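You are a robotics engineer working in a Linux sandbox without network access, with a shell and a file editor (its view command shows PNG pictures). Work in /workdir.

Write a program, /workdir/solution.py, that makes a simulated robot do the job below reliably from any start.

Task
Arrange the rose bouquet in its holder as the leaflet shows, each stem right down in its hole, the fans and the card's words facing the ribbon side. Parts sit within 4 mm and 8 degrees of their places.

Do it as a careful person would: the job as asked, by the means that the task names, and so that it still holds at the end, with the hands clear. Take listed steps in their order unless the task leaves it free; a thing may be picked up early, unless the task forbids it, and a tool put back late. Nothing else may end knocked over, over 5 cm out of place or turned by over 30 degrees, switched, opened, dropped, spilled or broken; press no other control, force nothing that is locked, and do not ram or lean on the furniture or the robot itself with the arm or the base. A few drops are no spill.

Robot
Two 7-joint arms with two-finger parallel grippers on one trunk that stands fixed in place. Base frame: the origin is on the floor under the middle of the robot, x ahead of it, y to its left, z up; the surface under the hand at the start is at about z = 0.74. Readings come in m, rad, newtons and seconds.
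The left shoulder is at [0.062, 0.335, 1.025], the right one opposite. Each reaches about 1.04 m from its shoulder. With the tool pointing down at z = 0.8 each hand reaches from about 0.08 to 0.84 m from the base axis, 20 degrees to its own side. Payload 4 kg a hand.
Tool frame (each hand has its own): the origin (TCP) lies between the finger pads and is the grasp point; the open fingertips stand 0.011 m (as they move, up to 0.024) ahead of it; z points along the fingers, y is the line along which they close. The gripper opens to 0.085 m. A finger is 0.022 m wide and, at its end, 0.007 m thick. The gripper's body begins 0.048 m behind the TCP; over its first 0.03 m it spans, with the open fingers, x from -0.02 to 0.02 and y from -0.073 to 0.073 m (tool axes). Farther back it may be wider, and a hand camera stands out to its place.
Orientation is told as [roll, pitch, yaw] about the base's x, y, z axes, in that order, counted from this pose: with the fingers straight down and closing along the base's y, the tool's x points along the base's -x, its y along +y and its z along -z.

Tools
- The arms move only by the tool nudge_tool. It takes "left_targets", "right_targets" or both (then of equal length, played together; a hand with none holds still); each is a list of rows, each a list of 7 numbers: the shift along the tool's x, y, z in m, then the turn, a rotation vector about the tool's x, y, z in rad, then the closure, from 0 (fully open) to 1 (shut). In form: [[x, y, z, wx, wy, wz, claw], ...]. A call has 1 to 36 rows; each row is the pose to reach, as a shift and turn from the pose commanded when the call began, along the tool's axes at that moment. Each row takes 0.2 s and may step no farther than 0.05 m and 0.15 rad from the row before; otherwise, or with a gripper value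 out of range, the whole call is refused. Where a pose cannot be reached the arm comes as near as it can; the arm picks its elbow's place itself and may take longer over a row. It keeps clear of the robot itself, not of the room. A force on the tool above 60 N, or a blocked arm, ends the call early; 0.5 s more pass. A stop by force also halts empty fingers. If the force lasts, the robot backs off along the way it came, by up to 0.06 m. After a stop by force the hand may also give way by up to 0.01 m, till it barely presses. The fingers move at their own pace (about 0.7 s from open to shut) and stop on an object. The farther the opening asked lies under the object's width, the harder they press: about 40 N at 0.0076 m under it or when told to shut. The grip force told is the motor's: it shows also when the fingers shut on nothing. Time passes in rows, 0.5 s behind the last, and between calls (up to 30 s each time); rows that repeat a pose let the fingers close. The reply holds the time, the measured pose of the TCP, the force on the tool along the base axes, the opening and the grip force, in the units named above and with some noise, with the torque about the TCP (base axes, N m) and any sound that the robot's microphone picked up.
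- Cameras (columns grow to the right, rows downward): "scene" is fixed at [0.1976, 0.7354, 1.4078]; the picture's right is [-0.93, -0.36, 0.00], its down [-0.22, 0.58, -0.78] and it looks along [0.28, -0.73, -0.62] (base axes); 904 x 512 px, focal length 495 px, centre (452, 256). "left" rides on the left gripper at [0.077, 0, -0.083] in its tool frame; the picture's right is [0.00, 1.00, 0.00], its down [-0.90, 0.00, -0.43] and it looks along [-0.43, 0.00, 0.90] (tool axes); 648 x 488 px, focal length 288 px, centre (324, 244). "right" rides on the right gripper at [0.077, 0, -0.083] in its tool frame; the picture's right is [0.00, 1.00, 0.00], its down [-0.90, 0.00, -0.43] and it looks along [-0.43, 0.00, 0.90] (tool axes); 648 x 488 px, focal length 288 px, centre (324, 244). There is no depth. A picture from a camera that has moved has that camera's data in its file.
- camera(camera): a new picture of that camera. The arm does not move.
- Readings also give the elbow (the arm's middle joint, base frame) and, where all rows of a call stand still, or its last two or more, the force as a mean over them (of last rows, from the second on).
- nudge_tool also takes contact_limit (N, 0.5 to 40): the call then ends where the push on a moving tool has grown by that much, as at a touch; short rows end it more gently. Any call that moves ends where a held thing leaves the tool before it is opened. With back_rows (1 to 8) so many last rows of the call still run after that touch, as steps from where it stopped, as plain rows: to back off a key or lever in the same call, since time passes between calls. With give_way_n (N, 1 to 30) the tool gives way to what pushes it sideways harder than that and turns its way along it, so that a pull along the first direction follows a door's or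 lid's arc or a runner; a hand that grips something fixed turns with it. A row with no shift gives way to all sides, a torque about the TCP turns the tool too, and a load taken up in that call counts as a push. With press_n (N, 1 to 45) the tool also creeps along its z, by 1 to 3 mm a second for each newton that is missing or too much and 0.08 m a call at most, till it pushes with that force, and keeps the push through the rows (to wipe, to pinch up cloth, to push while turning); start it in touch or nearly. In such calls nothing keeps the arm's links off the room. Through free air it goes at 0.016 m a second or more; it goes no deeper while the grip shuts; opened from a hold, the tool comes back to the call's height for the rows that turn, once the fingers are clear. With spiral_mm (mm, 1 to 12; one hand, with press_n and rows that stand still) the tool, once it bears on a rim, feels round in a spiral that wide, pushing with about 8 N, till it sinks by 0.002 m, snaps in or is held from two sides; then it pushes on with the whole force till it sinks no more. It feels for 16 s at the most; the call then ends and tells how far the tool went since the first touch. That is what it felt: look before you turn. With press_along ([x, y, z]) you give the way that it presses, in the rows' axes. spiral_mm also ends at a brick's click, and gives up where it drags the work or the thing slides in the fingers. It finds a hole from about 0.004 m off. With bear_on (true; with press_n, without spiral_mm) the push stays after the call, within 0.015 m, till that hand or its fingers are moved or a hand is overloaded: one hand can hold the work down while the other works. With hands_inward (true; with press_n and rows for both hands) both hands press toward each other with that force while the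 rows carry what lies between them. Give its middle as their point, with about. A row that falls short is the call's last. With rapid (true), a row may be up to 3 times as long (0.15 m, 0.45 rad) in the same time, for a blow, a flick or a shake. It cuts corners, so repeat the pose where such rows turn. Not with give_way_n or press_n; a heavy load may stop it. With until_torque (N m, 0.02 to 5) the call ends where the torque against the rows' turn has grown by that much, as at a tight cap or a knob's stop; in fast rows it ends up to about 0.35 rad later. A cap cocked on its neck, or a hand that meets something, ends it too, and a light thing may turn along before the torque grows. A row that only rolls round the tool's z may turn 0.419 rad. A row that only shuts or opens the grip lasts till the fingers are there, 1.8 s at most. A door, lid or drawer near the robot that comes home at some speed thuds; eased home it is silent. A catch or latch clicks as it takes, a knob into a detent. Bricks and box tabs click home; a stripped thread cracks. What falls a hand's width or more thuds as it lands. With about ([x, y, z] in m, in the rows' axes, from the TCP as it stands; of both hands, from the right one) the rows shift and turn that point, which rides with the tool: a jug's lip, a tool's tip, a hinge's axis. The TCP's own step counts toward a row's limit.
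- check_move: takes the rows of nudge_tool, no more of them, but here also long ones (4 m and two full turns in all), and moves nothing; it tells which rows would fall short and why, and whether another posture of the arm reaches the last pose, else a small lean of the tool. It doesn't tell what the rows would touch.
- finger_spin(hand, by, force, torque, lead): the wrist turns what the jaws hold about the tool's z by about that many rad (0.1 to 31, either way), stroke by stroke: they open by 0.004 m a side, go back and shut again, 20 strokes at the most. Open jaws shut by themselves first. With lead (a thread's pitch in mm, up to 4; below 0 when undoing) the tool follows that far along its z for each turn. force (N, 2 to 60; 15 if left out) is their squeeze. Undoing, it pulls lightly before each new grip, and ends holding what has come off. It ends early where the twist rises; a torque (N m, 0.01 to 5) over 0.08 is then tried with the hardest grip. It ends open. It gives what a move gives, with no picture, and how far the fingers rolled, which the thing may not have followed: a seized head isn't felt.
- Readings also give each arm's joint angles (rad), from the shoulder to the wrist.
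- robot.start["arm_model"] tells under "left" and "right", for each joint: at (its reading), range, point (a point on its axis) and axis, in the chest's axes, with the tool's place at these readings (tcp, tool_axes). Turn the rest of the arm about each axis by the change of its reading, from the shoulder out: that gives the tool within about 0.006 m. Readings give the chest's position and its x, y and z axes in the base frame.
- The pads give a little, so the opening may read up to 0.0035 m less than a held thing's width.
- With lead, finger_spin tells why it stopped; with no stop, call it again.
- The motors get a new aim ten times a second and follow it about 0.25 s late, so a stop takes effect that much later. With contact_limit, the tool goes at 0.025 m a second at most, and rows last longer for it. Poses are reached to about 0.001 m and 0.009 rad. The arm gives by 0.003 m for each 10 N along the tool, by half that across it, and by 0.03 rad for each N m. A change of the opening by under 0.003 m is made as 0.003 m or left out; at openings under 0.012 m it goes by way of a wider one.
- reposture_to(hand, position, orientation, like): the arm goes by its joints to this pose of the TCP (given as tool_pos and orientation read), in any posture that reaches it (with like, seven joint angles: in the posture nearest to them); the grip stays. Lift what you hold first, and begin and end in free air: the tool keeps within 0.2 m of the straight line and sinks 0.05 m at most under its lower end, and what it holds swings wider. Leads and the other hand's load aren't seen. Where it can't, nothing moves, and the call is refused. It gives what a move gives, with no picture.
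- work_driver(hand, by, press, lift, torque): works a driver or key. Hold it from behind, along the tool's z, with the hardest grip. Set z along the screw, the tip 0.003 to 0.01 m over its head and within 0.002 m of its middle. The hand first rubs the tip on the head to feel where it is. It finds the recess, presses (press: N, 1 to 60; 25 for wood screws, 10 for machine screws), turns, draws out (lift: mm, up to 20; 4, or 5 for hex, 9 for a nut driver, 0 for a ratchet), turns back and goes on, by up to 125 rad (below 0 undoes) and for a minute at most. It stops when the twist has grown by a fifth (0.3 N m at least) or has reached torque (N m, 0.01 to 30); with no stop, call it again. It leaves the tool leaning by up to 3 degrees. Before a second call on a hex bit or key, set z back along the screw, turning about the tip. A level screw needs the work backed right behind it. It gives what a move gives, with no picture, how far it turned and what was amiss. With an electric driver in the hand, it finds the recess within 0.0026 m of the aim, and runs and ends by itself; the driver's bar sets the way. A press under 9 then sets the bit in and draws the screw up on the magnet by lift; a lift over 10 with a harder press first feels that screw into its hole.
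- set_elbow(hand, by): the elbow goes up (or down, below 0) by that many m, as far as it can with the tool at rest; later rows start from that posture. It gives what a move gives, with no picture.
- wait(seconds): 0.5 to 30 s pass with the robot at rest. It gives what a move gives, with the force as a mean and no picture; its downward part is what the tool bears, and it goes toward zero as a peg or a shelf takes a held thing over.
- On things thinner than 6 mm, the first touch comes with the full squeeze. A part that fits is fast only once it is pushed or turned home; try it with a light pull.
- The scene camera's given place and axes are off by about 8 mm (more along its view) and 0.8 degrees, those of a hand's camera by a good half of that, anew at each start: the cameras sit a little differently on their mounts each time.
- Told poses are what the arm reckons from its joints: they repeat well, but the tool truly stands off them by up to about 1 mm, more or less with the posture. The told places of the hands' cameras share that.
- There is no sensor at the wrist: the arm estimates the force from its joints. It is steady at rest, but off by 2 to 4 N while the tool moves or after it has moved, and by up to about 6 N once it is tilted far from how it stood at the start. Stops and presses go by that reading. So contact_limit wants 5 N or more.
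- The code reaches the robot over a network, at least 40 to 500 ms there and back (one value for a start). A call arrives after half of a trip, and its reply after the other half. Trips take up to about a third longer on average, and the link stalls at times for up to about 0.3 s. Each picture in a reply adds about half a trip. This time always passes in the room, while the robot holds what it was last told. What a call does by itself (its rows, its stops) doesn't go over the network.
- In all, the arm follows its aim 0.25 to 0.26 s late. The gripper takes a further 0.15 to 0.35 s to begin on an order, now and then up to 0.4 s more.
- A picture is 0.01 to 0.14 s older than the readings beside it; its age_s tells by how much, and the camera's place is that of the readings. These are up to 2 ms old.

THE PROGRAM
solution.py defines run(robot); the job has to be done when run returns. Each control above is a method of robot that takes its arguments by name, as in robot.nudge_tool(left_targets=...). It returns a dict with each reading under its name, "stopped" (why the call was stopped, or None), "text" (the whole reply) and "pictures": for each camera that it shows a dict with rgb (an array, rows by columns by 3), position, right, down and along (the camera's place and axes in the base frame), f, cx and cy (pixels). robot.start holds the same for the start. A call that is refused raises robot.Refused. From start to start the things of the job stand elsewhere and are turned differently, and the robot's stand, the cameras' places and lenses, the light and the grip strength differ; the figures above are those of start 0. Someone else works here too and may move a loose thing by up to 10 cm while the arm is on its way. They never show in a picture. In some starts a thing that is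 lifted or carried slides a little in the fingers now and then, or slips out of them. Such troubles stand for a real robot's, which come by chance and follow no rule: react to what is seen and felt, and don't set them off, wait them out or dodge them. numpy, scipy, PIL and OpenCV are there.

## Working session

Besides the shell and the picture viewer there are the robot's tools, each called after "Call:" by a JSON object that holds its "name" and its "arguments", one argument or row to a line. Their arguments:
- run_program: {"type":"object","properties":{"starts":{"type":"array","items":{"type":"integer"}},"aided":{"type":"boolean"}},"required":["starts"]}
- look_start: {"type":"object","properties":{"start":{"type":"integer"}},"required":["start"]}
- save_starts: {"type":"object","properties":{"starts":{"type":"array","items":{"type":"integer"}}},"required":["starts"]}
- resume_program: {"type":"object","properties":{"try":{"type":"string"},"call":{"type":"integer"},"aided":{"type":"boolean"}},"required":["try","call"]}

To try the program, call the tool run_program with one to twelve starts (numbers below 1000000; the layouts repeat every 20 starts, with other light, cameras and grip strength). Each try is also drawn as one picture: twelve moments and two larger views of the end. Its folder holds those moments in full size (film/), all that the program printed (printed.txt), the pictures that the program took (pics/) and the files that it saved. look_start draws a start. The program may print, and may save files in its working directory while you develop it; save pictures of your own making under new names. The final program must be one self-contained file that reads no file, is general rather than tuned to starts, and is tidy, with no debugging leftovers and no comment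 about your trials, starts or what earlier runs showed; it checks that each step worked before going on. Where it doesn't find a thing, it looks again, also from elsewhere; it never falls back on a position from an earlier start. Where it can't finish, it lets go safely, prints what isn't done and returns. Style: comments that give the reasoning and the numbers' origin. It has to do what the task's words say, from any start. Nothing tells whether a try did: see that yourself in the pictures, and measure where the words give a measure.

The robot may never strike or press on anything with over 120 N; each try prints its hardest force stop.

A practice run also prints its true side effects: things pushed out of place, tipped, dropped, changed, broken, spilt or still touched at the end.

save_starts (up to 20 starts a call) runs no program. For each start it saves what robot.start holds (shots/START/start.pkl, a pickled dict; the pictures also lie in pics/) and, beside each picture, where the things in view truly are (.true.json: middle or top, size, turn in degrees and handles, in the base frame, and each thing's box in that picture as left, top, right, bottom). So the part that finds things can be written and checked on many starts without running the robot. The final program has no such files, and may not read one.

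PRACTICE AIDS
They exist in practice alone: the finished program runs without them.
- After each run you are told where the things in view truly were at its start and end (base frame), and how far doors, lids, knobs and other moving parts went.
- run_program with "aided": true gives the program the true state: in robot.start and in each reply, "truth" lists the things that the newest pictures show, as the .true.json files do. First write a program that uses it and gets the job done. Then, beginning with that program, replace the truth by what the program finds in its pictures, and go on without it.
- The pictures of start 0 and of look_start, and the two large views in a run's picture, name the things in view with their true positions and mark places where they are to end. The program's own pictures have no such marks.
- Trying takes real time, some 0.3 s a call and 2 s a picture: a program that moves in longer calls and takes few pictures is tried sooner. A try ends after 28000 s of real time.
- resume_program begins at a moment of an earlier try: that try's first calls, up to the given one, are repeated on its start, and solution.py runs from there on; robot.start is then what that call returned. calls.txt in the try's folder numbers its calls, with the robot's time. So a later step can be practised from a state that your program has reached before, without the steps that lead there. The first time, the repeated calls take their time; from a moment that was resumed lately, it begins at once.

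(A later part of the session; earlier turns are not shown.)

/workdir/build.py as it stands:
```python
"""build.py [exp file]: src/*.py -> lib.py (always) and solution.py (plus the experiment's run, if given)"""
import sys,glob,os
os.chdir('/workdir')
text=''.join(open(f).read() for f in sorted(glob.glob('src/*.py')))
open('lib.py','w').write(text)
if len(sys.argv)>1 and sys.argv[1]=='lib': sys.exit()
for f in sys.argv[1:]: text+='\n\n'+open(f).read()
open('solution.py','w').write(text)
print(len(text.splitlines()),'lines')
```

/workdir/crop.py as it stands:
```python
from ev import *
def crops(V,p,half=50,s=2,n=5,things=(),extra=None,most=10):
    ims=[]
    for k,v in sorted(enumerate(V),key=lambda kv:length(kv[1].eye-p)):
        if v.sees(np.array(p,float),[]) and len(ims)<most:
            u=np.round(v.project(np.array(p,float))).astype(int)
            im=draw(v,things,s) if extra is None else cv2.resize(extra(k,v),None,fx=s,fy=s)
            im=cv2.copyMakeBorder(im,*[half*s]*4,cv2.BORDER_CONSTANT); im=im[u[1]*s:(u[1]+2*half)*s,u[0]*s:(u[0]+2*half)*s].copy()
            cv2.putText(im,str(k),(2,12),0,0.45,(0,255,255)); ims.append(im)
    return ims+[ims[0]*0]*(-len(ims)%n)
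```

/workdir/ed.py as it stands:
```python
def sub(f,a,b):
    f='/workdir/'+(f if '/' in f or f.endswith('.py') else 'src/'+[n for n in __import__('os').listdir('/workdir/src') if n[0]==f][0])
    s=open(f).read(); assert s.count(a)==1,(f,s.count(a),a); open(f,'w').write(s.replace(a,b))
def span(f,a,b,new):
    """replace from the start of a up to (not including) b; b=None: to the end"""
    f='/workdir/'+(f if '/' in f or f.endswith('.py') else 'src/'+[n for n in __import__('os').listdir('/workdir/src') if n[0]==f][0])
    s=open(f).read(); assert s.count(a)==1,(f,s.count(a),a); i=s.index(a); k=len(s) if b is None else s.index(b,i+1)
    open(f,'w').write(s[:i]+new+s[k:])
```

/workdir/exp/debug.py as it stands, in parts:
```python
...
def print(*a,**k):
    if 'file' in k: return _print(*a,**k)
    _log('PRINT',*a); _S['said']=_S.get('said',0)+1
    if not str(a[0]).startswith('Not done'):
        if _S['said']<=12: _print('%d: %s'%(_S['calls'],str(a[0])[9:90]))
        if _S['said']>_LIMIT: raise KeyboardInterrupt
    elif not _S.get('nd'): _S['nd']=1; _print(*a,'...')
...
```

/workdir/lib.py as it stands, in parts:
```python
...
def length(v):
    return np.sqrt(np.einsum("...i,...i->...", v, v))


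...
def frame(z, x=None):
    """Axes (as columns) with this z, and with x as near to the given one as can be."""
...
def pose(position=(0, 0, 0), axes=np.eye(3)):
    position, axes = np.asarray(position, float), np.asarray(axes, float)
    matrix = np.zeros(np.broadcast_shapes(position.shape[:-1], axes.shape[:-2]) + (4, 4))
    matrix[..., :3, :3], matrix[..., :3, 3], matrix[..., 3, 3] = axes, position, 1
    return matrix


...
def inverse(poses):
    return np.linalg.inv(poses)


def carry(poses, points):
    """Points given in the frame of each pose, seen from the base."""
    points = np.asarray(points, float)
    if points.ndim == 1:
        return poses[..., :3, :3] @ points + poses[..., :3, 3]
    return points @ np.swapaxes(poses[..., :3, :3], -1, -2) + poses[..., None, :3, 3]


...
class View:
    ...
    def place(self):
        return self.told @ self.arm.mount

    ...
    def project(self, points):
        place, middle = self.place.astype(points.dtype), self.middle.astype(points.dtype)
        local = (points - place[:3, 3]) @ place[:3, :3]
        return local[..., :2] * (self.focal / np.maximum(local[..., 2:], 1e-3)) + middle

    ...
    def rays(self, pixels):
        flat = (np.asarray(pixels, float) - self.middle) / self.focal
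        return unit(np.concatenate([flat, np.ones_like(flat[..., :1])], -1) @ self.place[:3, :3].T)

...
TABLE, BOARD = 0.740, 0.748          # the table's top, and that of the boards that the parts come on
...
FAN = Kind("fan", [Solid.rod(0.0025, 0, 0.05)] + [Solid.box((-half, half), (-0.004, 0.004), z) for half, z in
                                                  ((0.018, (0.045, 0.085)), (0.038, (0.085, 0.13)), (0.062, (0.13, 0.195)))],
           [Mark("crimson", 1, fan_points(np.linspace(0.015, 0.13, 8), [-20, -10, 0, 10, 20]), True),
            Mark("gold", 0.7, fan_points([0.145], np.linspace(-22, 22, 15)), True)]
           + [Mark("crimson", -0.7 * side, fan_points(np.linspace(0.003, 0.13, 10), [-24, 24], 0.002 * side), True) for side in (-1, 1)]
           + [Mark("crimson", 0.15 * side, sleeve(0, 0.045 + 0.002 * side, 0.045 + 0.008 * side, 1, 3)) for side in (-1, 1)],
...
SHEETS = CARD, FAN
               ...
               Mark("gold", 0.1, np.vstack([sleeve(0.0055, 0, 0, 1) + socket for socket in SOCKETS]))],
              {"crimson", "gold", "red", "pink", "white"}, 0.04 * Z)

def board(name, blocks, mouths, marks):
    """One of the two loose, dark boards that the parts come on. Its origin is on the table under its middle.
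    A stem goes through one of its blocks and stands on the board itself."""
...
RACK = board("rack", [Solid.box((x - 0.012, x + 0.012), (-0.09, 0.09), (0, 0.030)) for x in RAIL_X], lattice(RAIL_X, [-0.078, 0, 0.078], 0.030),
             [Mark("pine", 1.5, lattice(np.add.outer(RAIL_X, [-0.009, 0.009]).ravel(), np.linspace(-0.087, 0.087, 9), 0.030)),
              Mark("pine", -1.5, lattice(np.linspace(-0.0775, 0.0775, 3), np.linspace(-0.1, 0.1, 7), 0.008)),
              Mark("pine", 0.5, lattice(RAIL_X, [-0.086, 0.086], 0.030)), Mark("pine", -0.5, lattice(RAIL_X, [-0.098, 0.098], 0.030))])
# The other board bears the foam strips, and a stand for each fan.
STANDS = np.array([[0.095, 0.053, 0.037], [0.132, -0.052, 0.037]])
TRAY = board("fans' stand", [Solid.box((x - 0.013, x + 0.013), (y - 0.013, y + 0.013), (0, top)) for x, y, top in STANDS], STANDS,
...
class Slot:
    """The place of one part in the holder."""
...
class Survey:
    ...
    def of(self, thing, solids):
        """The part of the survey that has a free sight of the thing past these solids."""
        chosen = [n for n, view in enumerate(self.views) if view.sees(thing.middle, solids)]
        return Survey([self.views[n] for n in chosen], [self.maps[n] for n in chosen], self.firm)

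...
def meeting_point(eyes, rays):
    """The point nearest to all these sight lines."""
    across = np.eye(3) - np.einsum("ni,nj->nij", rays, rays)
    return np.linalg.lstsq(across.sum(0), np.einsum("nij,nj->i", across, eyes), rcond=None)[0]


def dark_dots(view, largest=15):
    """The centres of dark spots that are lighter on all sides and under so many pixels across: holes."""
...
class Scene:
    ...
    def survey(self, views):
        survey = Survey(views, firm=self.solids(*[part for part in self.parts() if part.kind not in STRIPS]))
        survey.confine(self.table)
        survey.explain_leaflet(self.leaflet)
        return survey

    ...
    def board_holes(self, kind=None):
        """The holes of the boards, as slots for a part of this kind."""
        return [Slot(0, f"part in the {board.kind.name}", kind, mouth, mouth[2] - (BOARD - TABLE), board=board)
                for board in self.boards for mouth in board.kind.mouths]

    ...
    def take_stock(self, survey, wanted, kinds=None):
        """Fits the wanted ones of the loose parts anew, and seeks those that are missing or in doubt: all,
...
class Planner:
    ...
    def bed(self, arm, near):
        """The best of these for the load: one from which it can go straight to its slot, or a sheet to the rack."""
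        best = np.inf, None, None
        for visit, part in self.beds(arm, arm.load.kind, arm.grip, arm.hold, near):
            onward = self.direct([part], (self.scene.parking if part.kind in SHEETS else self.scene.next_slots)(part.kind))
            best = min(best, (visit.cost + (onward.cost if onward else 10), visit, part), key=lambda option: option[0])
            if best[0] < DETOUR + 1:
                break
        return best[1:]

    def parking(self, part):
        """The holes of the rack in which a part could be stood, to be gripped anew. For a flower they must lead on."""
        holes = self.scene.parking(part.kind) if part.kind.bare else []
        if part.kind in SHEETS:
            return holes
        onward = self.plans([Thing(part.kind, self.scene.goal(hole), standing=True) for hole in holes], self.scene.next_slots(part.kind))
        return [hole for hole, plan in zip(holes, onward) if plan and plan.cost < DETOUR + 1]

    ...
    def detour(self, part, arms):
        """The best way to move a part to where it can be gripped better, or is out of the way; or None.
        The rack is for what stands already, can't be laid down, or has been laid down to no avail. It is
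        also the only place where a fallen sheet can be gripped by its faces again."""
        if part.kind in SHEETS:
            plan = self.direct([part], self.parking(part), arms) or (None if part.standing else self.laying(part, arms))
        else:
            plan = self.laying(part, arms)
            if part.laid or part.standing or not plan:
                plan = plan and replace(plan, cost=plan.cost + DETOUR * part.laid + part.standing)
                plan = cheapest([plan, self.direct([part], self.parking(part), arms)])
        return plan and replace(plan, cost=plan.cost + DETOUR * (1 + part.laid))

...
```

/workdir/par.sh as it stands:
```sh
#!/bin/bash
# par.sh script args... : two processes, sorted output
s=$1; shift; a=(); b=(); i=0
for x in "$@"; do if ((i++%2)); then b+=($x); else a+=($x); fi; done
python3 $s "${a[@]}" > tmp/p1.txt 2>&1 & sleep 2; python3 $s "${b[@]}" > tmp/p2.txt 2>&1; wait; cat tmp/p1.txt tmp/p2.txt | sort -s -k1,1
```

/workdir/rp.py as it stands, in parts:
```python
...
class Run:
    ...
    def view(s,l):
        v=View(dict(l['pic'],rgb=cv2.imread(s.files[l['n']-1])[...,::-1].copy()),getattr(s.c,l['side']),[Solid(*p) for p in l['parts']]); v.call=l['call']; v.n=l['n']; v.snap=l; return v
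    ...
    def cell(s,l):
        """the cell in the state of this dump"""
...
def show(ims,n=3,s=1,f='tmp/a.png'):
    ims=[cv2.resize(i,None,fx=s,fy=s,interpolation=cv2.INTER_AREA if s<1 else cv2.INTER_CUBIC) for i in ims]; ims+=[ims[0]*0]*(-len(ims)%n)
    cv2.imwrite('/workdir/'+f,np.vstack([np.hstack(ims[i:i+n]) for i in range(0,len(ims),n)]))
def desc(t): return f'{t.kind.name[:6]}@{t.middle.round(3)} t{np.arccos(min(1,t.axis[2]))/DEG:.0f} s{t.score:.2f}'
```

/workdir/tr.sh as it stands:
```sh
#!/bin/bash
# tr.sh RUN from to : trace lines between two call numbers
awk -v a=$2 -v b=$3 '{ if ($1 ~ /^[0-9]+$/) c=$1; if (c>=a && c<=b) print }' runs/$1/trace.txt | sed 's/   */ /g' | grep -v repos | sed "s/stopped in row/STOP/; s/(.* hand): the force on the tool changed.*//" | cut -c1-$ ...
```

```bash
cd /workdir && python3 build.py lib && cat > tmp/st1.py <<'EOF'
import sys; sys.path.insert(0,'/workdir')
from crop import *
ims=[]
for n in sys.argv[1:]:
    r=Run(n); l=r.all('stock')[-1]; c=r.cell(l); tray=c.scene.boards[1]
    # late pictures that see the stands
    last=max(r.snaps); calls=[k for k in sorted(r.snaps) if k>last*0.6]
    for m,mouth in enumerate(STANDS):
        p=carry(tray.place,mouth); eyes=[];rays=[];vs=[]
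        for k in calls:
            s=r.snaps[k]; told=pose(s['pic']['position'],frame(s['pic']['along'],s['pic']['right']))
            loc=carry(inverse(told),p)
            if loc[2]<0.1 or length(loc)>0.42 or abs(loc[0]/loc[2])>1 or not -0.8<loc[1]/loc[2]<0.25: continue
            v=r.view(s); d=dark_dots(v)
            if not len(d): continue
            g=length(d-v.project(p))
            if g.min()<8: eyes.append(v.eye); rays.append(v.rays(d[g.argmin()])); vs.append(v)
        if len(eyes)>=3:
            q=meeting_point(eyes,rays); print(n,m,len(eyes),(carry(inverse(tray.place),q)*1e3).round(1),(length(np.cross(q-np.array(eyes),rays))*1e3).round(1))
            ims+=crops(vs,p,30,4,4,most=4)
        else: print(n,m,'few',len(eyes))
if ims: show(ims,4)
EOF
python3 tmp/st1.py 026_start130 026_start131 026_start132 026_start133 026_start135
```

```text
026_start130 0 25 [94.9 52.3 34.9] [0.3 0.2 0.6 0.5 0.4 0.6 0.5 0.5 0.6 0.8 0.4 0.7 0.6 2.1 2.1 2.1 2.1 0.8 0.8 0.1 0.5 0.6 0.6 0.9 0.6]
026_start130 1 12 [132.5 -51.9  35.8] [1.5 0.1 3.2 1.7 1.7 1.7 1.7 2.8 1.2 1.2 2.1 1. ]
026_start131 0 12 [92.7 56.6 31.4] [1.7 6.1 0.6 0.9 0.7 1.5 0.9 1.2 1.8 0.5 0.9 1. ]
026_start131 1 38 [132.7 -50.7  33.4] [2.5 3.4 3.6 2.3 6.3 4.1 0.3 0.5 0.4 0.4 0.5 0.7 0.4 1.2 1.2 1.1 1.1 0.2 0.9 0.4 0.4 0.1 1.1 0.4 1.1 1.  0.1 1.2 0.3 1.  0.7 0.2 0.  0.9 0.3 0.1 0.1 0.9]
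026_start132 0 16 [96.8 51.9 33.2] [3.4 2.  0.1 0.3 0.6 0.2 0.3 0.4 0.3 0.2 0.1 0.3 0.2 0.4 0.4 0.3]
026_start132 1 23 [134.9 -52.1  33.6] [4.2 0.4 0.6 0.5 0.8 0.6 0.5 0.5 0.  0.1 0.8 0.4 0.5 0.3 0.3 0.4 0.6 0.6 0.2 0.3 0.8 0.5 0.3]
026_start133 0 37 [93.1 55.8 33.4] [2.8 0.1 0.2 0.1 0.1 0.5 0.4 0.4 0.4 0.3 0.4 0.1 0.1 0.1 0.5 0.2 0.6 0.3 0.2 0.3 0.2 0.2 0.3 0.1 0.2 0.1 0.1 0.2 0.1 0.5 0.2 0.1 0.2 0.3 0.4 0.2 0.6]
026_start133 1 28 [131.9 -48.3  33.5] [5.8 1.6 0.6 0.6 0.6 0.6 0.3 0.4 0.6 0.7 0.3 0.6 0.5 0.5 0.4 0.4 0.2 0.3 0.3 0.4 0.5 0.8 0.1 0.7 0.6 0.3 0.1 1.1]
026_start135 0 15 [95.4 54.8 34.2] [2.7 3.3 1.3 0.8 1.3 0.7 0.7 0.6 0.5 0.4 0.  0.6 0.5 1.5 1. ]
026_start135 1 16 [135.  -49.1  32.7] [0.2 0.3 0.1 0.4 0.4 0.5 0.4 0.3 0.2 0.3 0.3 0.2 0.2 0.4 0.1 0.3]
```

View /workdir/tmp/a.png

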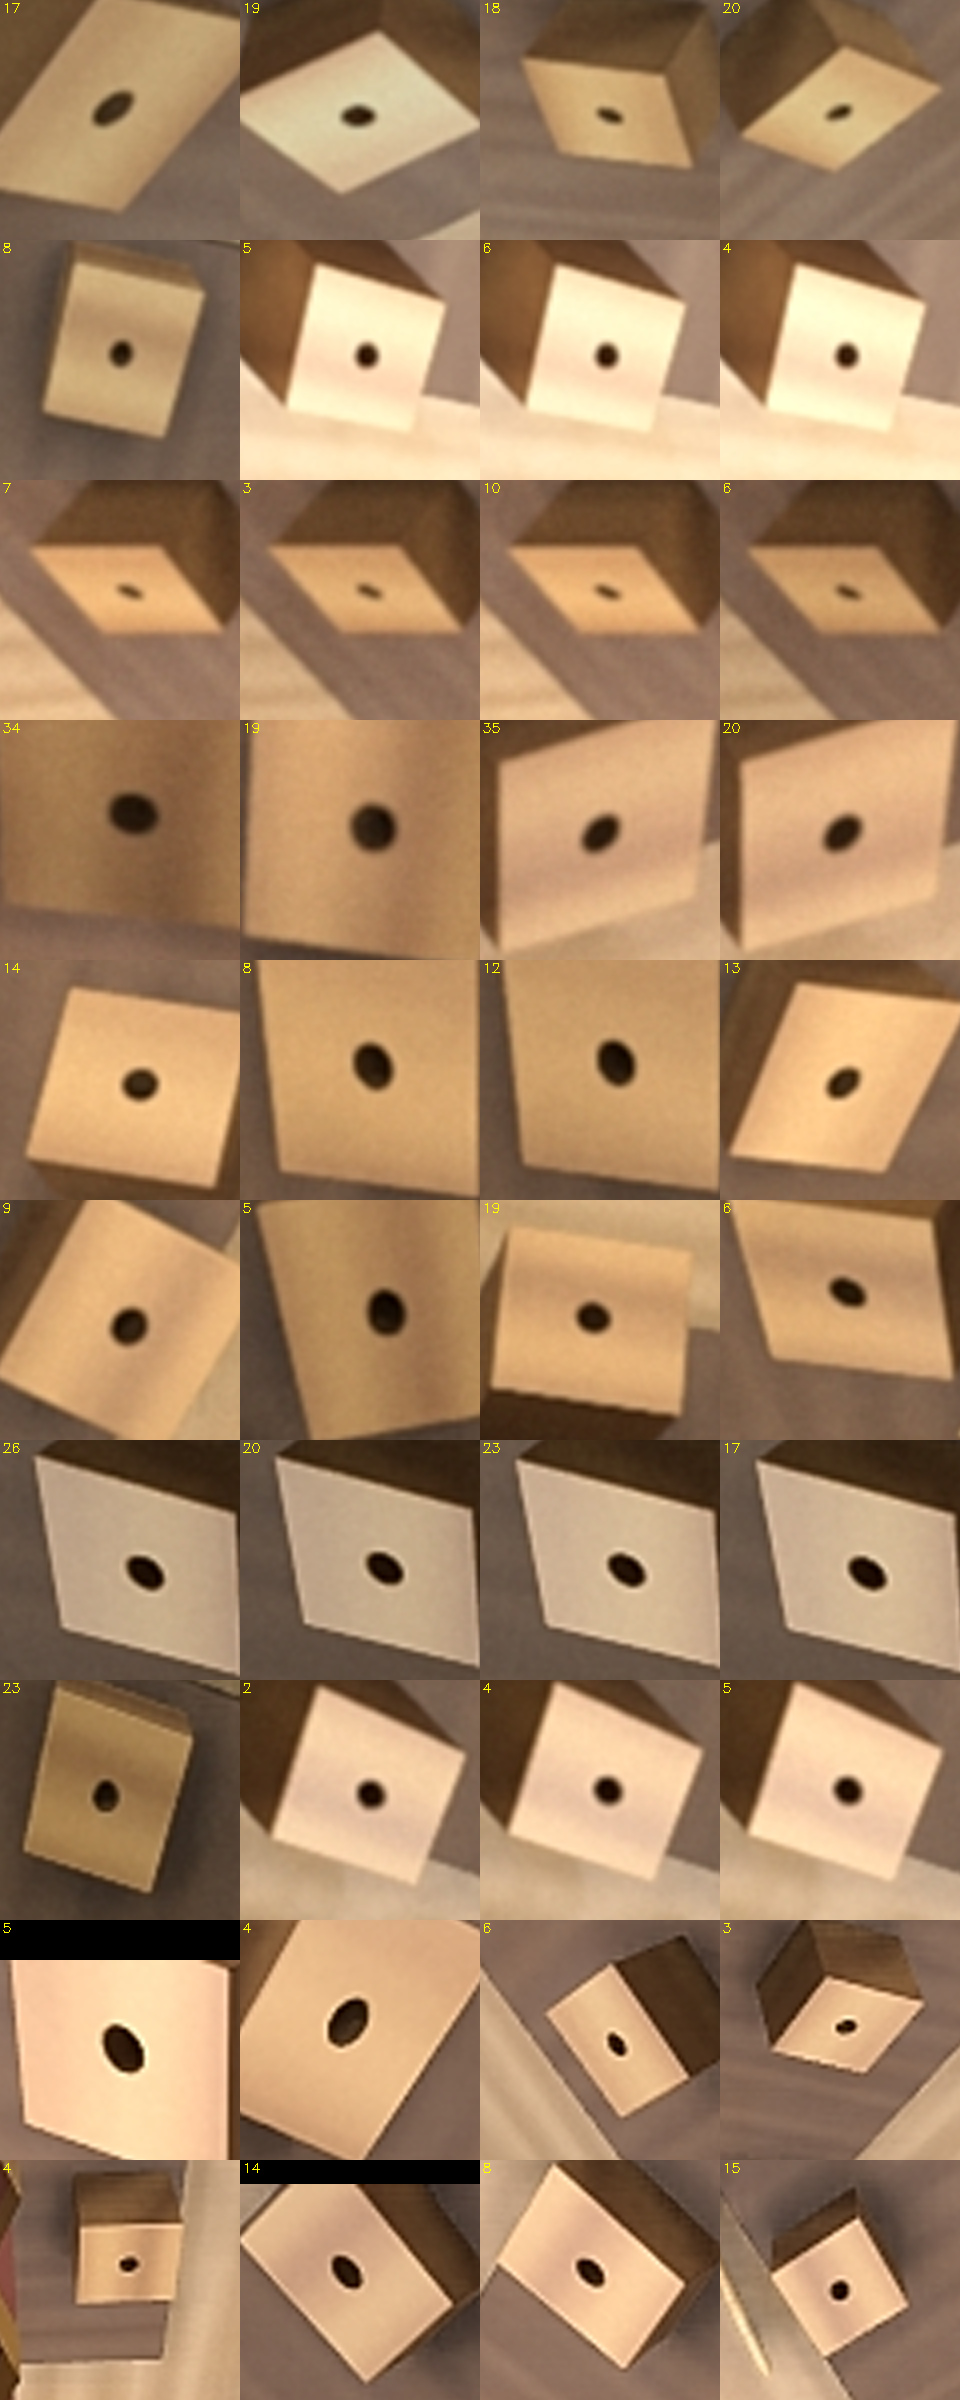

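```bash
cd /workdir && grep -h -B1 -A12 "choose.*card.*w0.0047" runs/026_*/trace.txt | grep -v repos | head -5; for r in runs/026_*; do awk '/> pick/ {k=$5; n=0} /g[3-9][0-9]/ && k!="" {n++; if(n==1) print k, $(NF-1), $NF}' $r/trace.txt; done | grep -E "card|fan" | sort | uniq -c
```

```text
1362 2307.9  > choose 1
1362 2307.9  < choose right card@[ 0.456 -0.415  0.751] t89 s0.89 err[0.2 0.6 1.4] tt90 slant 0 w0.0047 cost 4.7 -> card in the rack [1.9s]
1362 2307.9  > inspect right
1374 2332.5   < follow rack moved False 0.74 pics [1365, 1368, 1374] [0.0s]
1374 2332.5  > look_closely right card@[ 0.456 -0.415  0.751] t89 s0.89 err[0.2 0.6 1.4] tt90
      2 card w1.9 g37
      1 card w4.8 g40
      1 card w4.9 g30
      1 card w4.9 g31
      1 fan w4.0 g30
      1 fan w4.0 g39
      2 fan w4.0 g40
      2 fan w4.1 g30
      1 fan w6.5 g31
      1 fan w6.7 g31
      1 fan w6.8 g32
      3 fan w7.6 g34
      1 fan w7.7 g33
```

```bash
cd /workdir && cat > tmp/e2.py <<'EOF'
import sys; sys.path.insert(0,'/workdir')
from ed import *
sub('d','STANDS = np.array([[0.095, 0.053, 0.037], [0.132, -0.052, 0.037]])','STANDS = np.array([[0.0945, 0.054, 0.034], [0.1335, -0.0505, 0.034]])')
sub('d','''{"crimson", "gold", "red", "pink", "white"}, 0.04 * Z)

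def board''','''{"crimson", "gold", "red", "pink", "white"}, 0.04 * Z)


def board''')
sub('f','''        """The holes of the boards, as slots for a part of this kind."""
        return [Slot(0, f"part in the {board.kind.name}", kind, mouth, mouth[2] - (BOARD - TABLE), board=board)
                for board in self.boards for mouth in board.kind.mouths]''','''        """The holes of the boards, as slots for a part of this kind. Only a fan's stick is thin enough for the stands."""
        return [Slot(0, f"part in the {board.kind.name}", kind, mouth, mouth[2] - (BOARD - TABLE), board=board)
                for board in self.boards for mouth in board.kind.mouths if board.kind is RACK or kind in (None, FAN)]''')
sub('h','or a sheet to the rack.','or a sheet to a board.')
sub('h','The holes of the rack in which','The holes of the boards in which')
sub('h','''        The rack is for what stands already, can't be laid down, or has been laid down to no avail. It is
        also the only place where a fallen sheet can be gripped by its faces again."""''','''        A board's hole is for what stands already, can't be laid down, or has been laid down to no avail.
        It is also the only place where a fallen sheet can be gripped by its faces again."""''')
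EOF
python3 tmp/e2.py && python3 build.py lib && cat > tmp/fs.py <<'EOF'
import sys; sys.path.insert(0,'/workdir')
from crop import *
ims=[]
for name,call in eval(sys.argv[1]):
    r=Run(name); l=r.get('stock',call); c=r.cell(l); V=r.of(l); t0=time.time()
    sc=c.scene; sc.take_stock(sc.survey(V),[sc.loose[i] for i in l['wanted']])
    for p in sc.loose:
        if p.kind in SHEETS and not p.standing:
            print(name,l['call'],desc(p),'tip',p.place[:3,3].round(4),'collar',carry(p.place,0.045*Z).round(4),'y',p.place[:3,1].round(2),'%.0fs'%(time.time()-t0))
            ims+=crops(V,carry(p.place,0.04*Z),50,3,4,[p],most=4)
show(ims,4)
EOF
bash tr.sh 026_start130 2040 2140 | grep -E "stock|NEW|fan@|choose|PRINT" | head -20; bash tr.sh 026_start133 1540 1700 | grep -E "stock|NEW|fan@|choose|PRINT" | head -20
```

```text
2080 3335.2 > take_stock pics [2014, 2020, 2023, 2026, 2029, 2032, 2035, 2038, 2044, 2047, 2050, 2053, 2056, 2059, 2062, 2065, 2071, 2074, 2077, 2080]
2080 3335.2 < take_stock 1 loose
 NEW fan@[ 0.471 -0.208 0.772] t109 s0.89 [5.0s]
2080 3335.2 > choose 1
2080 3335.2 < choose right fan@[ 0.471 -0.208 0.772] t109 s0.89 slant -180 w0.0047 cost 3.7 -> LAY [3.6s]
2080 3335.2 > look_closely right fan@[ 0.471 -0.208 0.772] t109 s0.89
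2092 3360.7 > take_stock pics [2083, 2086, 2089, 2092]
2092 3360.7 < take_stock 1 loose
 fan@[ 0.47 -0.206 0.776] t112 s0.91 [0.1s]
2092 3360.7 > choose 1
2092 3360.7 < choose right fan@[ 0.47 -0.206 0.776] t112 s0.91 slant -180 w0.0047 cost 3.7 -> LAY [2.4s]
2099 3373.1 < still_there True 0.36 fan@[ 0.47 -0.206 0.776] t112 s0.91 [0.0s]
2109 3389.7 PRINT Setback: the fingers shut to 0 mm on the fan
2109 3389.7 > look_closely right fan@[ 0.47 -0.206 0.776] t112 s0.00
2121 3405.0 > take_stock pics [2112, 2115, 2118, 2121]
2121 3405.0 < take_stock 1 loose
 fan@[ 0.47 -0.206 0.776] t112 s0.91 [0.1s]
2121 3405.0 > choose 1
2121 3405.0 < choose right fan@[ 0.47 -0.206 0.776] t112 s0.91 slant 180 w0.0047 cost 3.7 -> LAY [3.7s]
2129 3417.0 < still_there True 0.71 fan@[ 0.47 -0.206 0.776] t112 s0.91 [0.0s]
1543 2332.8 < still_there True 0.00 fan@[0.582 0.25 0.843] t4 s0.87 [0.1s]
1563 2364.4 < gauge_stem tip [ 1. -0.3 -2.3] tilt [-0.7 0.2] fan@[0.588 0.289 1.023] t1 s0.00 [1.9s]
1593 2423.5 > choose 1
1593 2423.5 < choose left fan@[0.442 0.375 0.752] t92 s0.96 err[-2. -0.7 0. ] tt91 slant -180 w0.0047 cost 3.2 -> LAY [2.5s]
1593 2423.5 > look_closely left fan@[0.442 0.375 0.752] t92 s0.96 err[-2. -0.7 0. ] tt91
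1607 2442.0 > take_stock pics [1598, 1601, 1604, 1607]
1607 2442.0 < take_stock 1 loose
 fan@[0.443 0.376 0.753] t92 s0.93 err[-0.9 0.2 1.3] tt91 [0.1s]
1607 2442.0 > choose 1
1607 2442.0 < choose left fan@[0.443 0.376 0.753] t92 s0.93 err[-0.9 0.2 1.3] tt91 slant -180 w0.0047 cost 3.2 -> LAY [1.5s]
1612 2449.4 < still_there True 0.38 fan@[0.443 0.376 0.753] t92 s0.93 err[-0.9 0.2 1.3] tt91 [0.1s]
1622 2465.7 PRINT Setback: the fingers shut to 0 mm on the fan
1622 2465.7 > look_closely left fan@[0.443 0.376 0.753] t92 s0.00 err[-0.9 0.2 1.3] tt91
1634 2479.6 > take_stock pics [1625, 1628, 1631, 1634]
1634 2479.6 < take_stock 1 loose
 fan@[0.441 0.381 0.754] t94 s0.93 err[-3.7 1.5 2.3] tt91 [0.1s]
1634 2479.6 > choose 1
1634 2479.6 < choose left fan@[0.441 0.381 0.754] t94 s0.93 err[-3.7 1.5 2.3] tt91 slant -180 w0.0047 cost 4.2 -> LAY [1.9s]
1641 2490.4 < still_there True 0.39 fan@[0.441 0.381 0.754] t94 s0.93 err[-3.7 1.5 2.3] tt91 [0.1s]
1651 2506.9 PRINT Setback: the fingers shut to 0 mm on the fan
```

```bash
cd /workdir && python3 tmp/fs.py "(('026_start130',2092),('026_start130',2121),('026_start133',1607),('026_start133',1634))"
```

```text
026_start130 2092 fan@[ 0.459 -0.185  0.766] t107 s0.88 tip [ 0.5217 -0.2916  0.8041] collar [ 0.4999 -0.2545  0.7909] y [-0.17  0.24  0.96] 0s
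026_start130 2121 fan@[ 0.459 -0.185  0.766] t107 s0.88 tip [ 0.5221 -0.2916  0.8034] collar [ 0.5001 -0.2545  0.7904] y [-0.18  0.23  0.96] 0s
026_start133 1607 fan@[0.414 0.371 0.753] t91 s0.90 tip [0.5435 0.3836 0.7548] collar [0.4987 0.3792 0.754 ] y [-0.01 -0.03  1.  ] 0s
026_start133 1634 fan@[0.414 0.376 0.752] t91 s0.90 tip [0.5441 0.3824 0.7548] collar [0.4992 0.3802 0.754 ] y [-0.02 -0.03  1.  ] 0s
```

View /workdir/tmp/a.png

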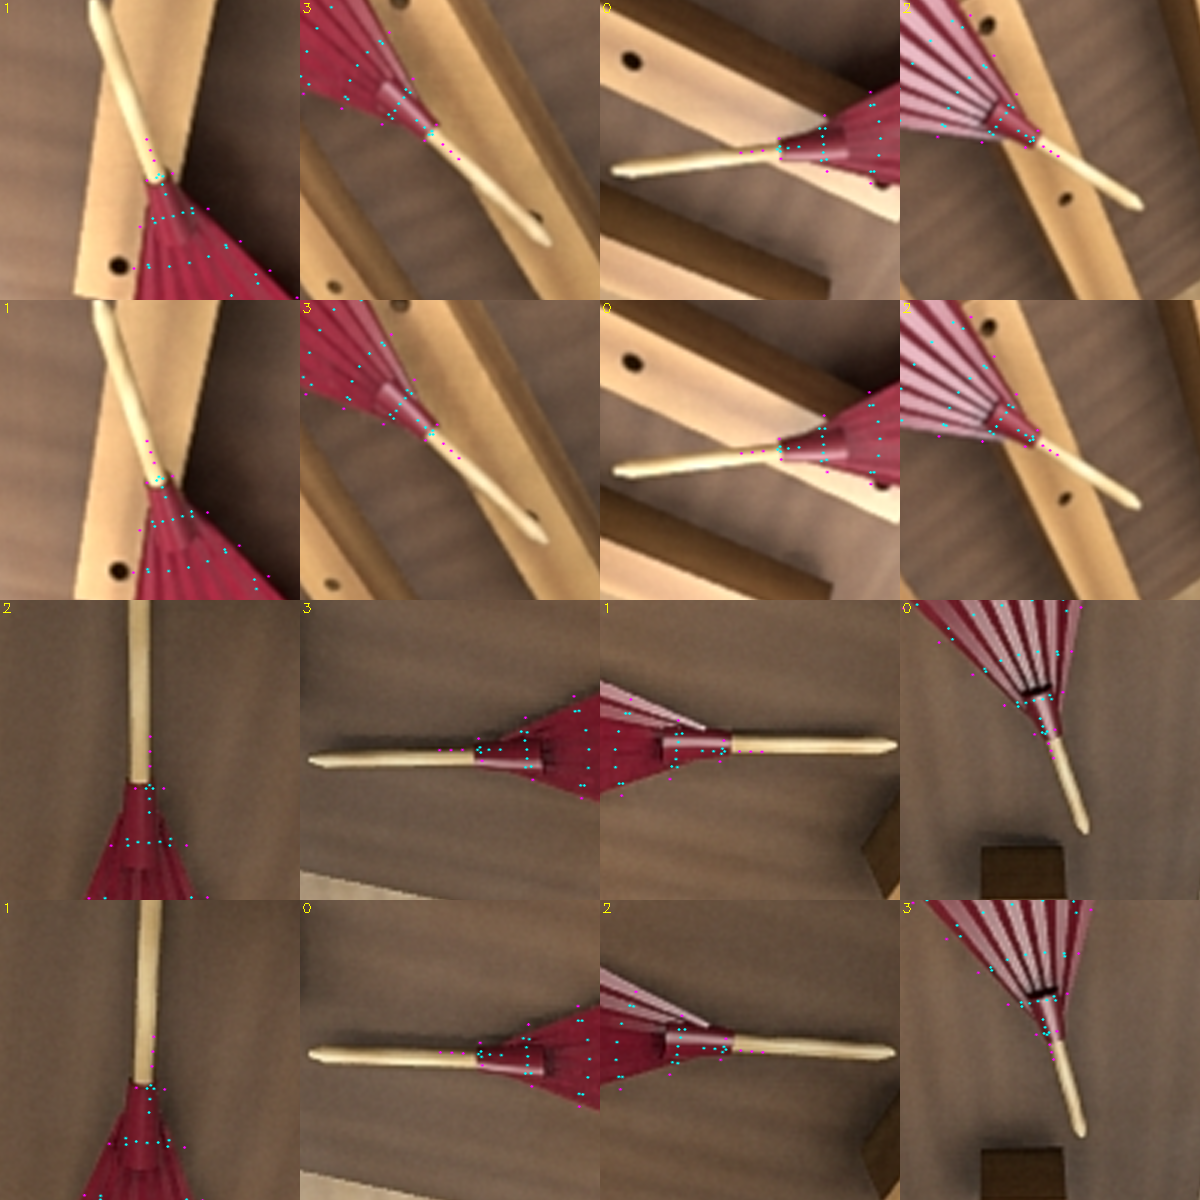

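```bash
cd /workdir && time bash par.sh ev.py $(ls runs | grep -E "^02[3-6]_")
```

```text
023_start110  26
023_start111  26
023_start112  25
023_start113  25
023_start114 euc92:7/5/0.76 25
023_start115 euc92:6/1/0.94 26
024_start116  26
024_start117 red180:9/-0/0.70 **euc92:34/-35/0.91@[,0.71,-0.11,,0.8,] 26
024_start118 red83:6/-6/0.81 26
024_start119 **euc87:11/6/0.81@[,0.74,-0.11,,0.75] 25
024_start121 whi87:5/-3/0.96 27
024_start123 hol0:1/0/0.47 euc92:7/-0/0.80 25
025_start124 whi83:5/-4/0.83 25
025_start125  24
025_start126 euc92:8/2/0.90 25
025_start127  26
025_start128 **red148:51/4/0.27@[,0.56,-0.25,,0.78] 25
025_start129 low10:4/-8/0.84 28
026_start130  25
026_start131  24
026_start132  25
026_start133  25
026_start134 euc92:6/1/0.76 24
026_start135 euc92:6/1/0.89 euc92:6/2/0.78 27
real	5m17.793s
user	10m16.558s
sys	0m4.643s
```

```bash
cd /workdir && cat tmp/g2.py; time bash par.sh tmp/g2.py 026_start130 026_start131 026_start132 026_start133 025_start129 025_start128 | cut -c1-200 | grep -i fan | head -40
```

```text
import sys; sys.path.insert(0,'/workdir')
from crop import *
for name in sys.argv[1:]:
    r=Run(name)
    for l in r.all('gauge'):
        kind=KINDS[l['kind']]; grip=min(kind.grips,key=lambda g:np.abs(g.place-l['grip']).sum())
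        if grip.width>STEM: continue
        V=r.of(l)
        for v,t in zip(V,l['told']): v.told=t
        sn=V[-1].snap; tool=sn['tools']['left' if sn['side']=='right' else 'right']
        f=Survey(V,change_evidence(V,0.27 if kind is FAN else 0.45)).find_held(kind,grip)
        s=f'{name[-3:]} {l["call"]} {kind.name[:4]} s{f.score:.2f}'
        for pl in (l['found'],f.place):
            d=grip.place@pl; c=carry(tool@pl,kind.size/2*Z); tr=[t for t in sn['truth'] if kind.name[:3] in t['name'] and length(c-t['centre'])<0.05 and t['n']==sn['n']]
            s+=f' | tip{(d[:3,3]*1e3).round(1)} tilt{(d[:2,2]/DEG).round(1)}'+(f' e{((c-tr[0]["centre"])@tool[:3,:3]*1e3).round(1)}' if tr else '')
        print(s,flush=True)
128 1372 fan s0.93 | tip[1.5 0.2 0.8] tilt[-0.6 -0.2] | tip[ 1.4  0.3 -0.5] tilt[-0.4 -0.2]
128 1441 fan s0.93 | tip[-0.7  0.2  0.9] tilt[ 0.6 -0.9] | tip[-0.5  0.  -0.4] tilt[-0.2 -0.2]
129 1465 fan s0.93 | tip[ 48.9 -16.6  32.9] tilt[-32.6  24.9] | tip[  2.2   0.3 -33.6] tilt[-0.3 -0. ]
129 1480 fan s0.93 | tip[57.7  6.2 37.3] tilt[-30.1  -8.3] | tip[  1.4   0.1 -34. ] tilt[0.9 0.1]
129 1495 fan s0.93 | tip[ 50.1 -12.1  33.9] tilt[-33.2  18.8] | tip[  1.7   0.6 -33.6] tilt[ 0.3 -0.5]
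129 1516 fan s0.93 | tip[-60.7  11.3  61.4] tilt[ 29.3 -11.8] | tip[  2.1   0.4 -33.6] tilt[-0.6 -0.3]
129 1547 fan s0.93 | tip[ 50.3 -16.   32.6] tilt[-37.3  24. ] | tip[ -0.2   0.2 -33.9] tilt[1.4 0.3]
129 1562 fan s0.93 | tip[58.9  4.6 40.3] tilt[-31.5  -4.9] | tip[  0.7   0.3 -33.8] tilt[ 0.4 -0.2]
129 1574 fan s0.93 | tip[ 46.7 -10.3  36.6] tilt[-24.5  16.6] | tip[  0.1   0.6 -33.6] tilt[ 0.7 -0. ]
129 1592 fan s0.93 | tip[72.9 23.6 36.1] tilt[-17.9   6.2] | tip[  0.8   0.7 -34.5] tilt[-0.9  0. ]
129 1648 fan s0.93 | tip[0.9 0.3 0.1] tilt[-1.  -0.9] | tip[ 1.1  0.1 -1.1] tilt[-1.4 -0.4]
129 1961 fan s0.93 | tip[-2.9 -0.1  1. ] tilt[1.3 0.2] | tip[-3.1  0.2 -0.2] tilt[ 1.7 -0. ]
130 1572 fan s0.92 | tip[1.7 0.  1.9] tilt[-2.  -0.5] | tip[ 1.7 -0.1  0.5] tilt[-1.9 -0.2]
130 1833 fan s0.93 | tip[-0.8  0.5  2.8] tilt[ 1.  -0.3] | tip[-0.9  0.5  1.5] tilt[ 1.1 -0.2]
130 1993 fan s0.93 | tip[-1.  -0.1  1.3] tilt[1.  0.4] | tip[-1.  -0.1 -0.1] tilt[1.  0.1]
131 2523 fan s0.93 | tip[ 2.2  0.3 -1.2] tilt[-1.7 -0.1] | tip[ 2.   0.4 -2.4] tilt[-1.1 -0.6]
131 2654 fan s0.93 | tip[-1.1 -0.3 -1.7] tilt[-0.8  0.1] | tip[-1.4 -0.1 -3. ] tilt[-0.1 -0.3]
131 2706 fan s0.93 | tip[-1.   0.8 -7.5] tilt[-0.2 -0.7] | tip[-0.8  0.6 -8.8] tilt[-0.7 -0.5]
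132 1371 fan s0.93 | tip[ 0.6 -0.1 -0.4] tilt[-0.7 -0.2] | tip[ 0.6 -0.1 -1.6] tilt[-0.7 -0.2]
132 1500 fan s0.93 | tip[0.3 0.2 1.4] tilt[-0.6 -0.3] e[-0.2  0.8 -0.9] | tip[ 0.3  0.2 -0. ] tilt[-0.7 -0.4] e[-0.4  0.9  0.5]
132 1659 fan s0.93 | tip[ 0.5 -0.1  0.3] tilt[0.4 0.4] | tip[ 0.5 -0.2 -0.9] tilt[0.5 0.6]
132 1904 fan s0.93 | tip[ 0.4 -0.4  1.4] tilt[-1.   0.6] | tip[-0.  -0.2  0.1] tilt[0.1 0.4]
133 1428 fan s0.93 | tip[ 0.9 -0.2  1.1] tilt[-1.4 -0.2] e[-0.4 -0.7 -0.9] | tip[ 0.7 -0.  -0.2] tilt[-0.8 -0.4] e[-1.3 -0.8  0.3]
133 1563 fan s0.93 | tip[ 1.  -0.3 -2.3] tilt[-0.7  0.2] | tip[ 1.  -0.2 -3.1] tilt[-0.9 -0.2]
133 1987 fan s0.93 | tip[-0.9  0.5 -0. ] tilt[ 1.1 -0.1] e[ 0.6 -0.7  0. ] | tip[-0.9  0.4 -1.3] tilt[ 1.1 -0.1] e[ 0.7 -0.6  1.3]
133 2184 fan s0.93 | tip[ 1.   0.1 -3.2] tilt[-1.6 -0.2] e[-0.3 -0.5 -0.2] | tip[ 1.1  0.  -4.5] tilt[-2.  -0.1] e[ 0.2 -0.5  1.2]
real	0m28.154s
user	0m46.421s
sys	0m0.393s
```

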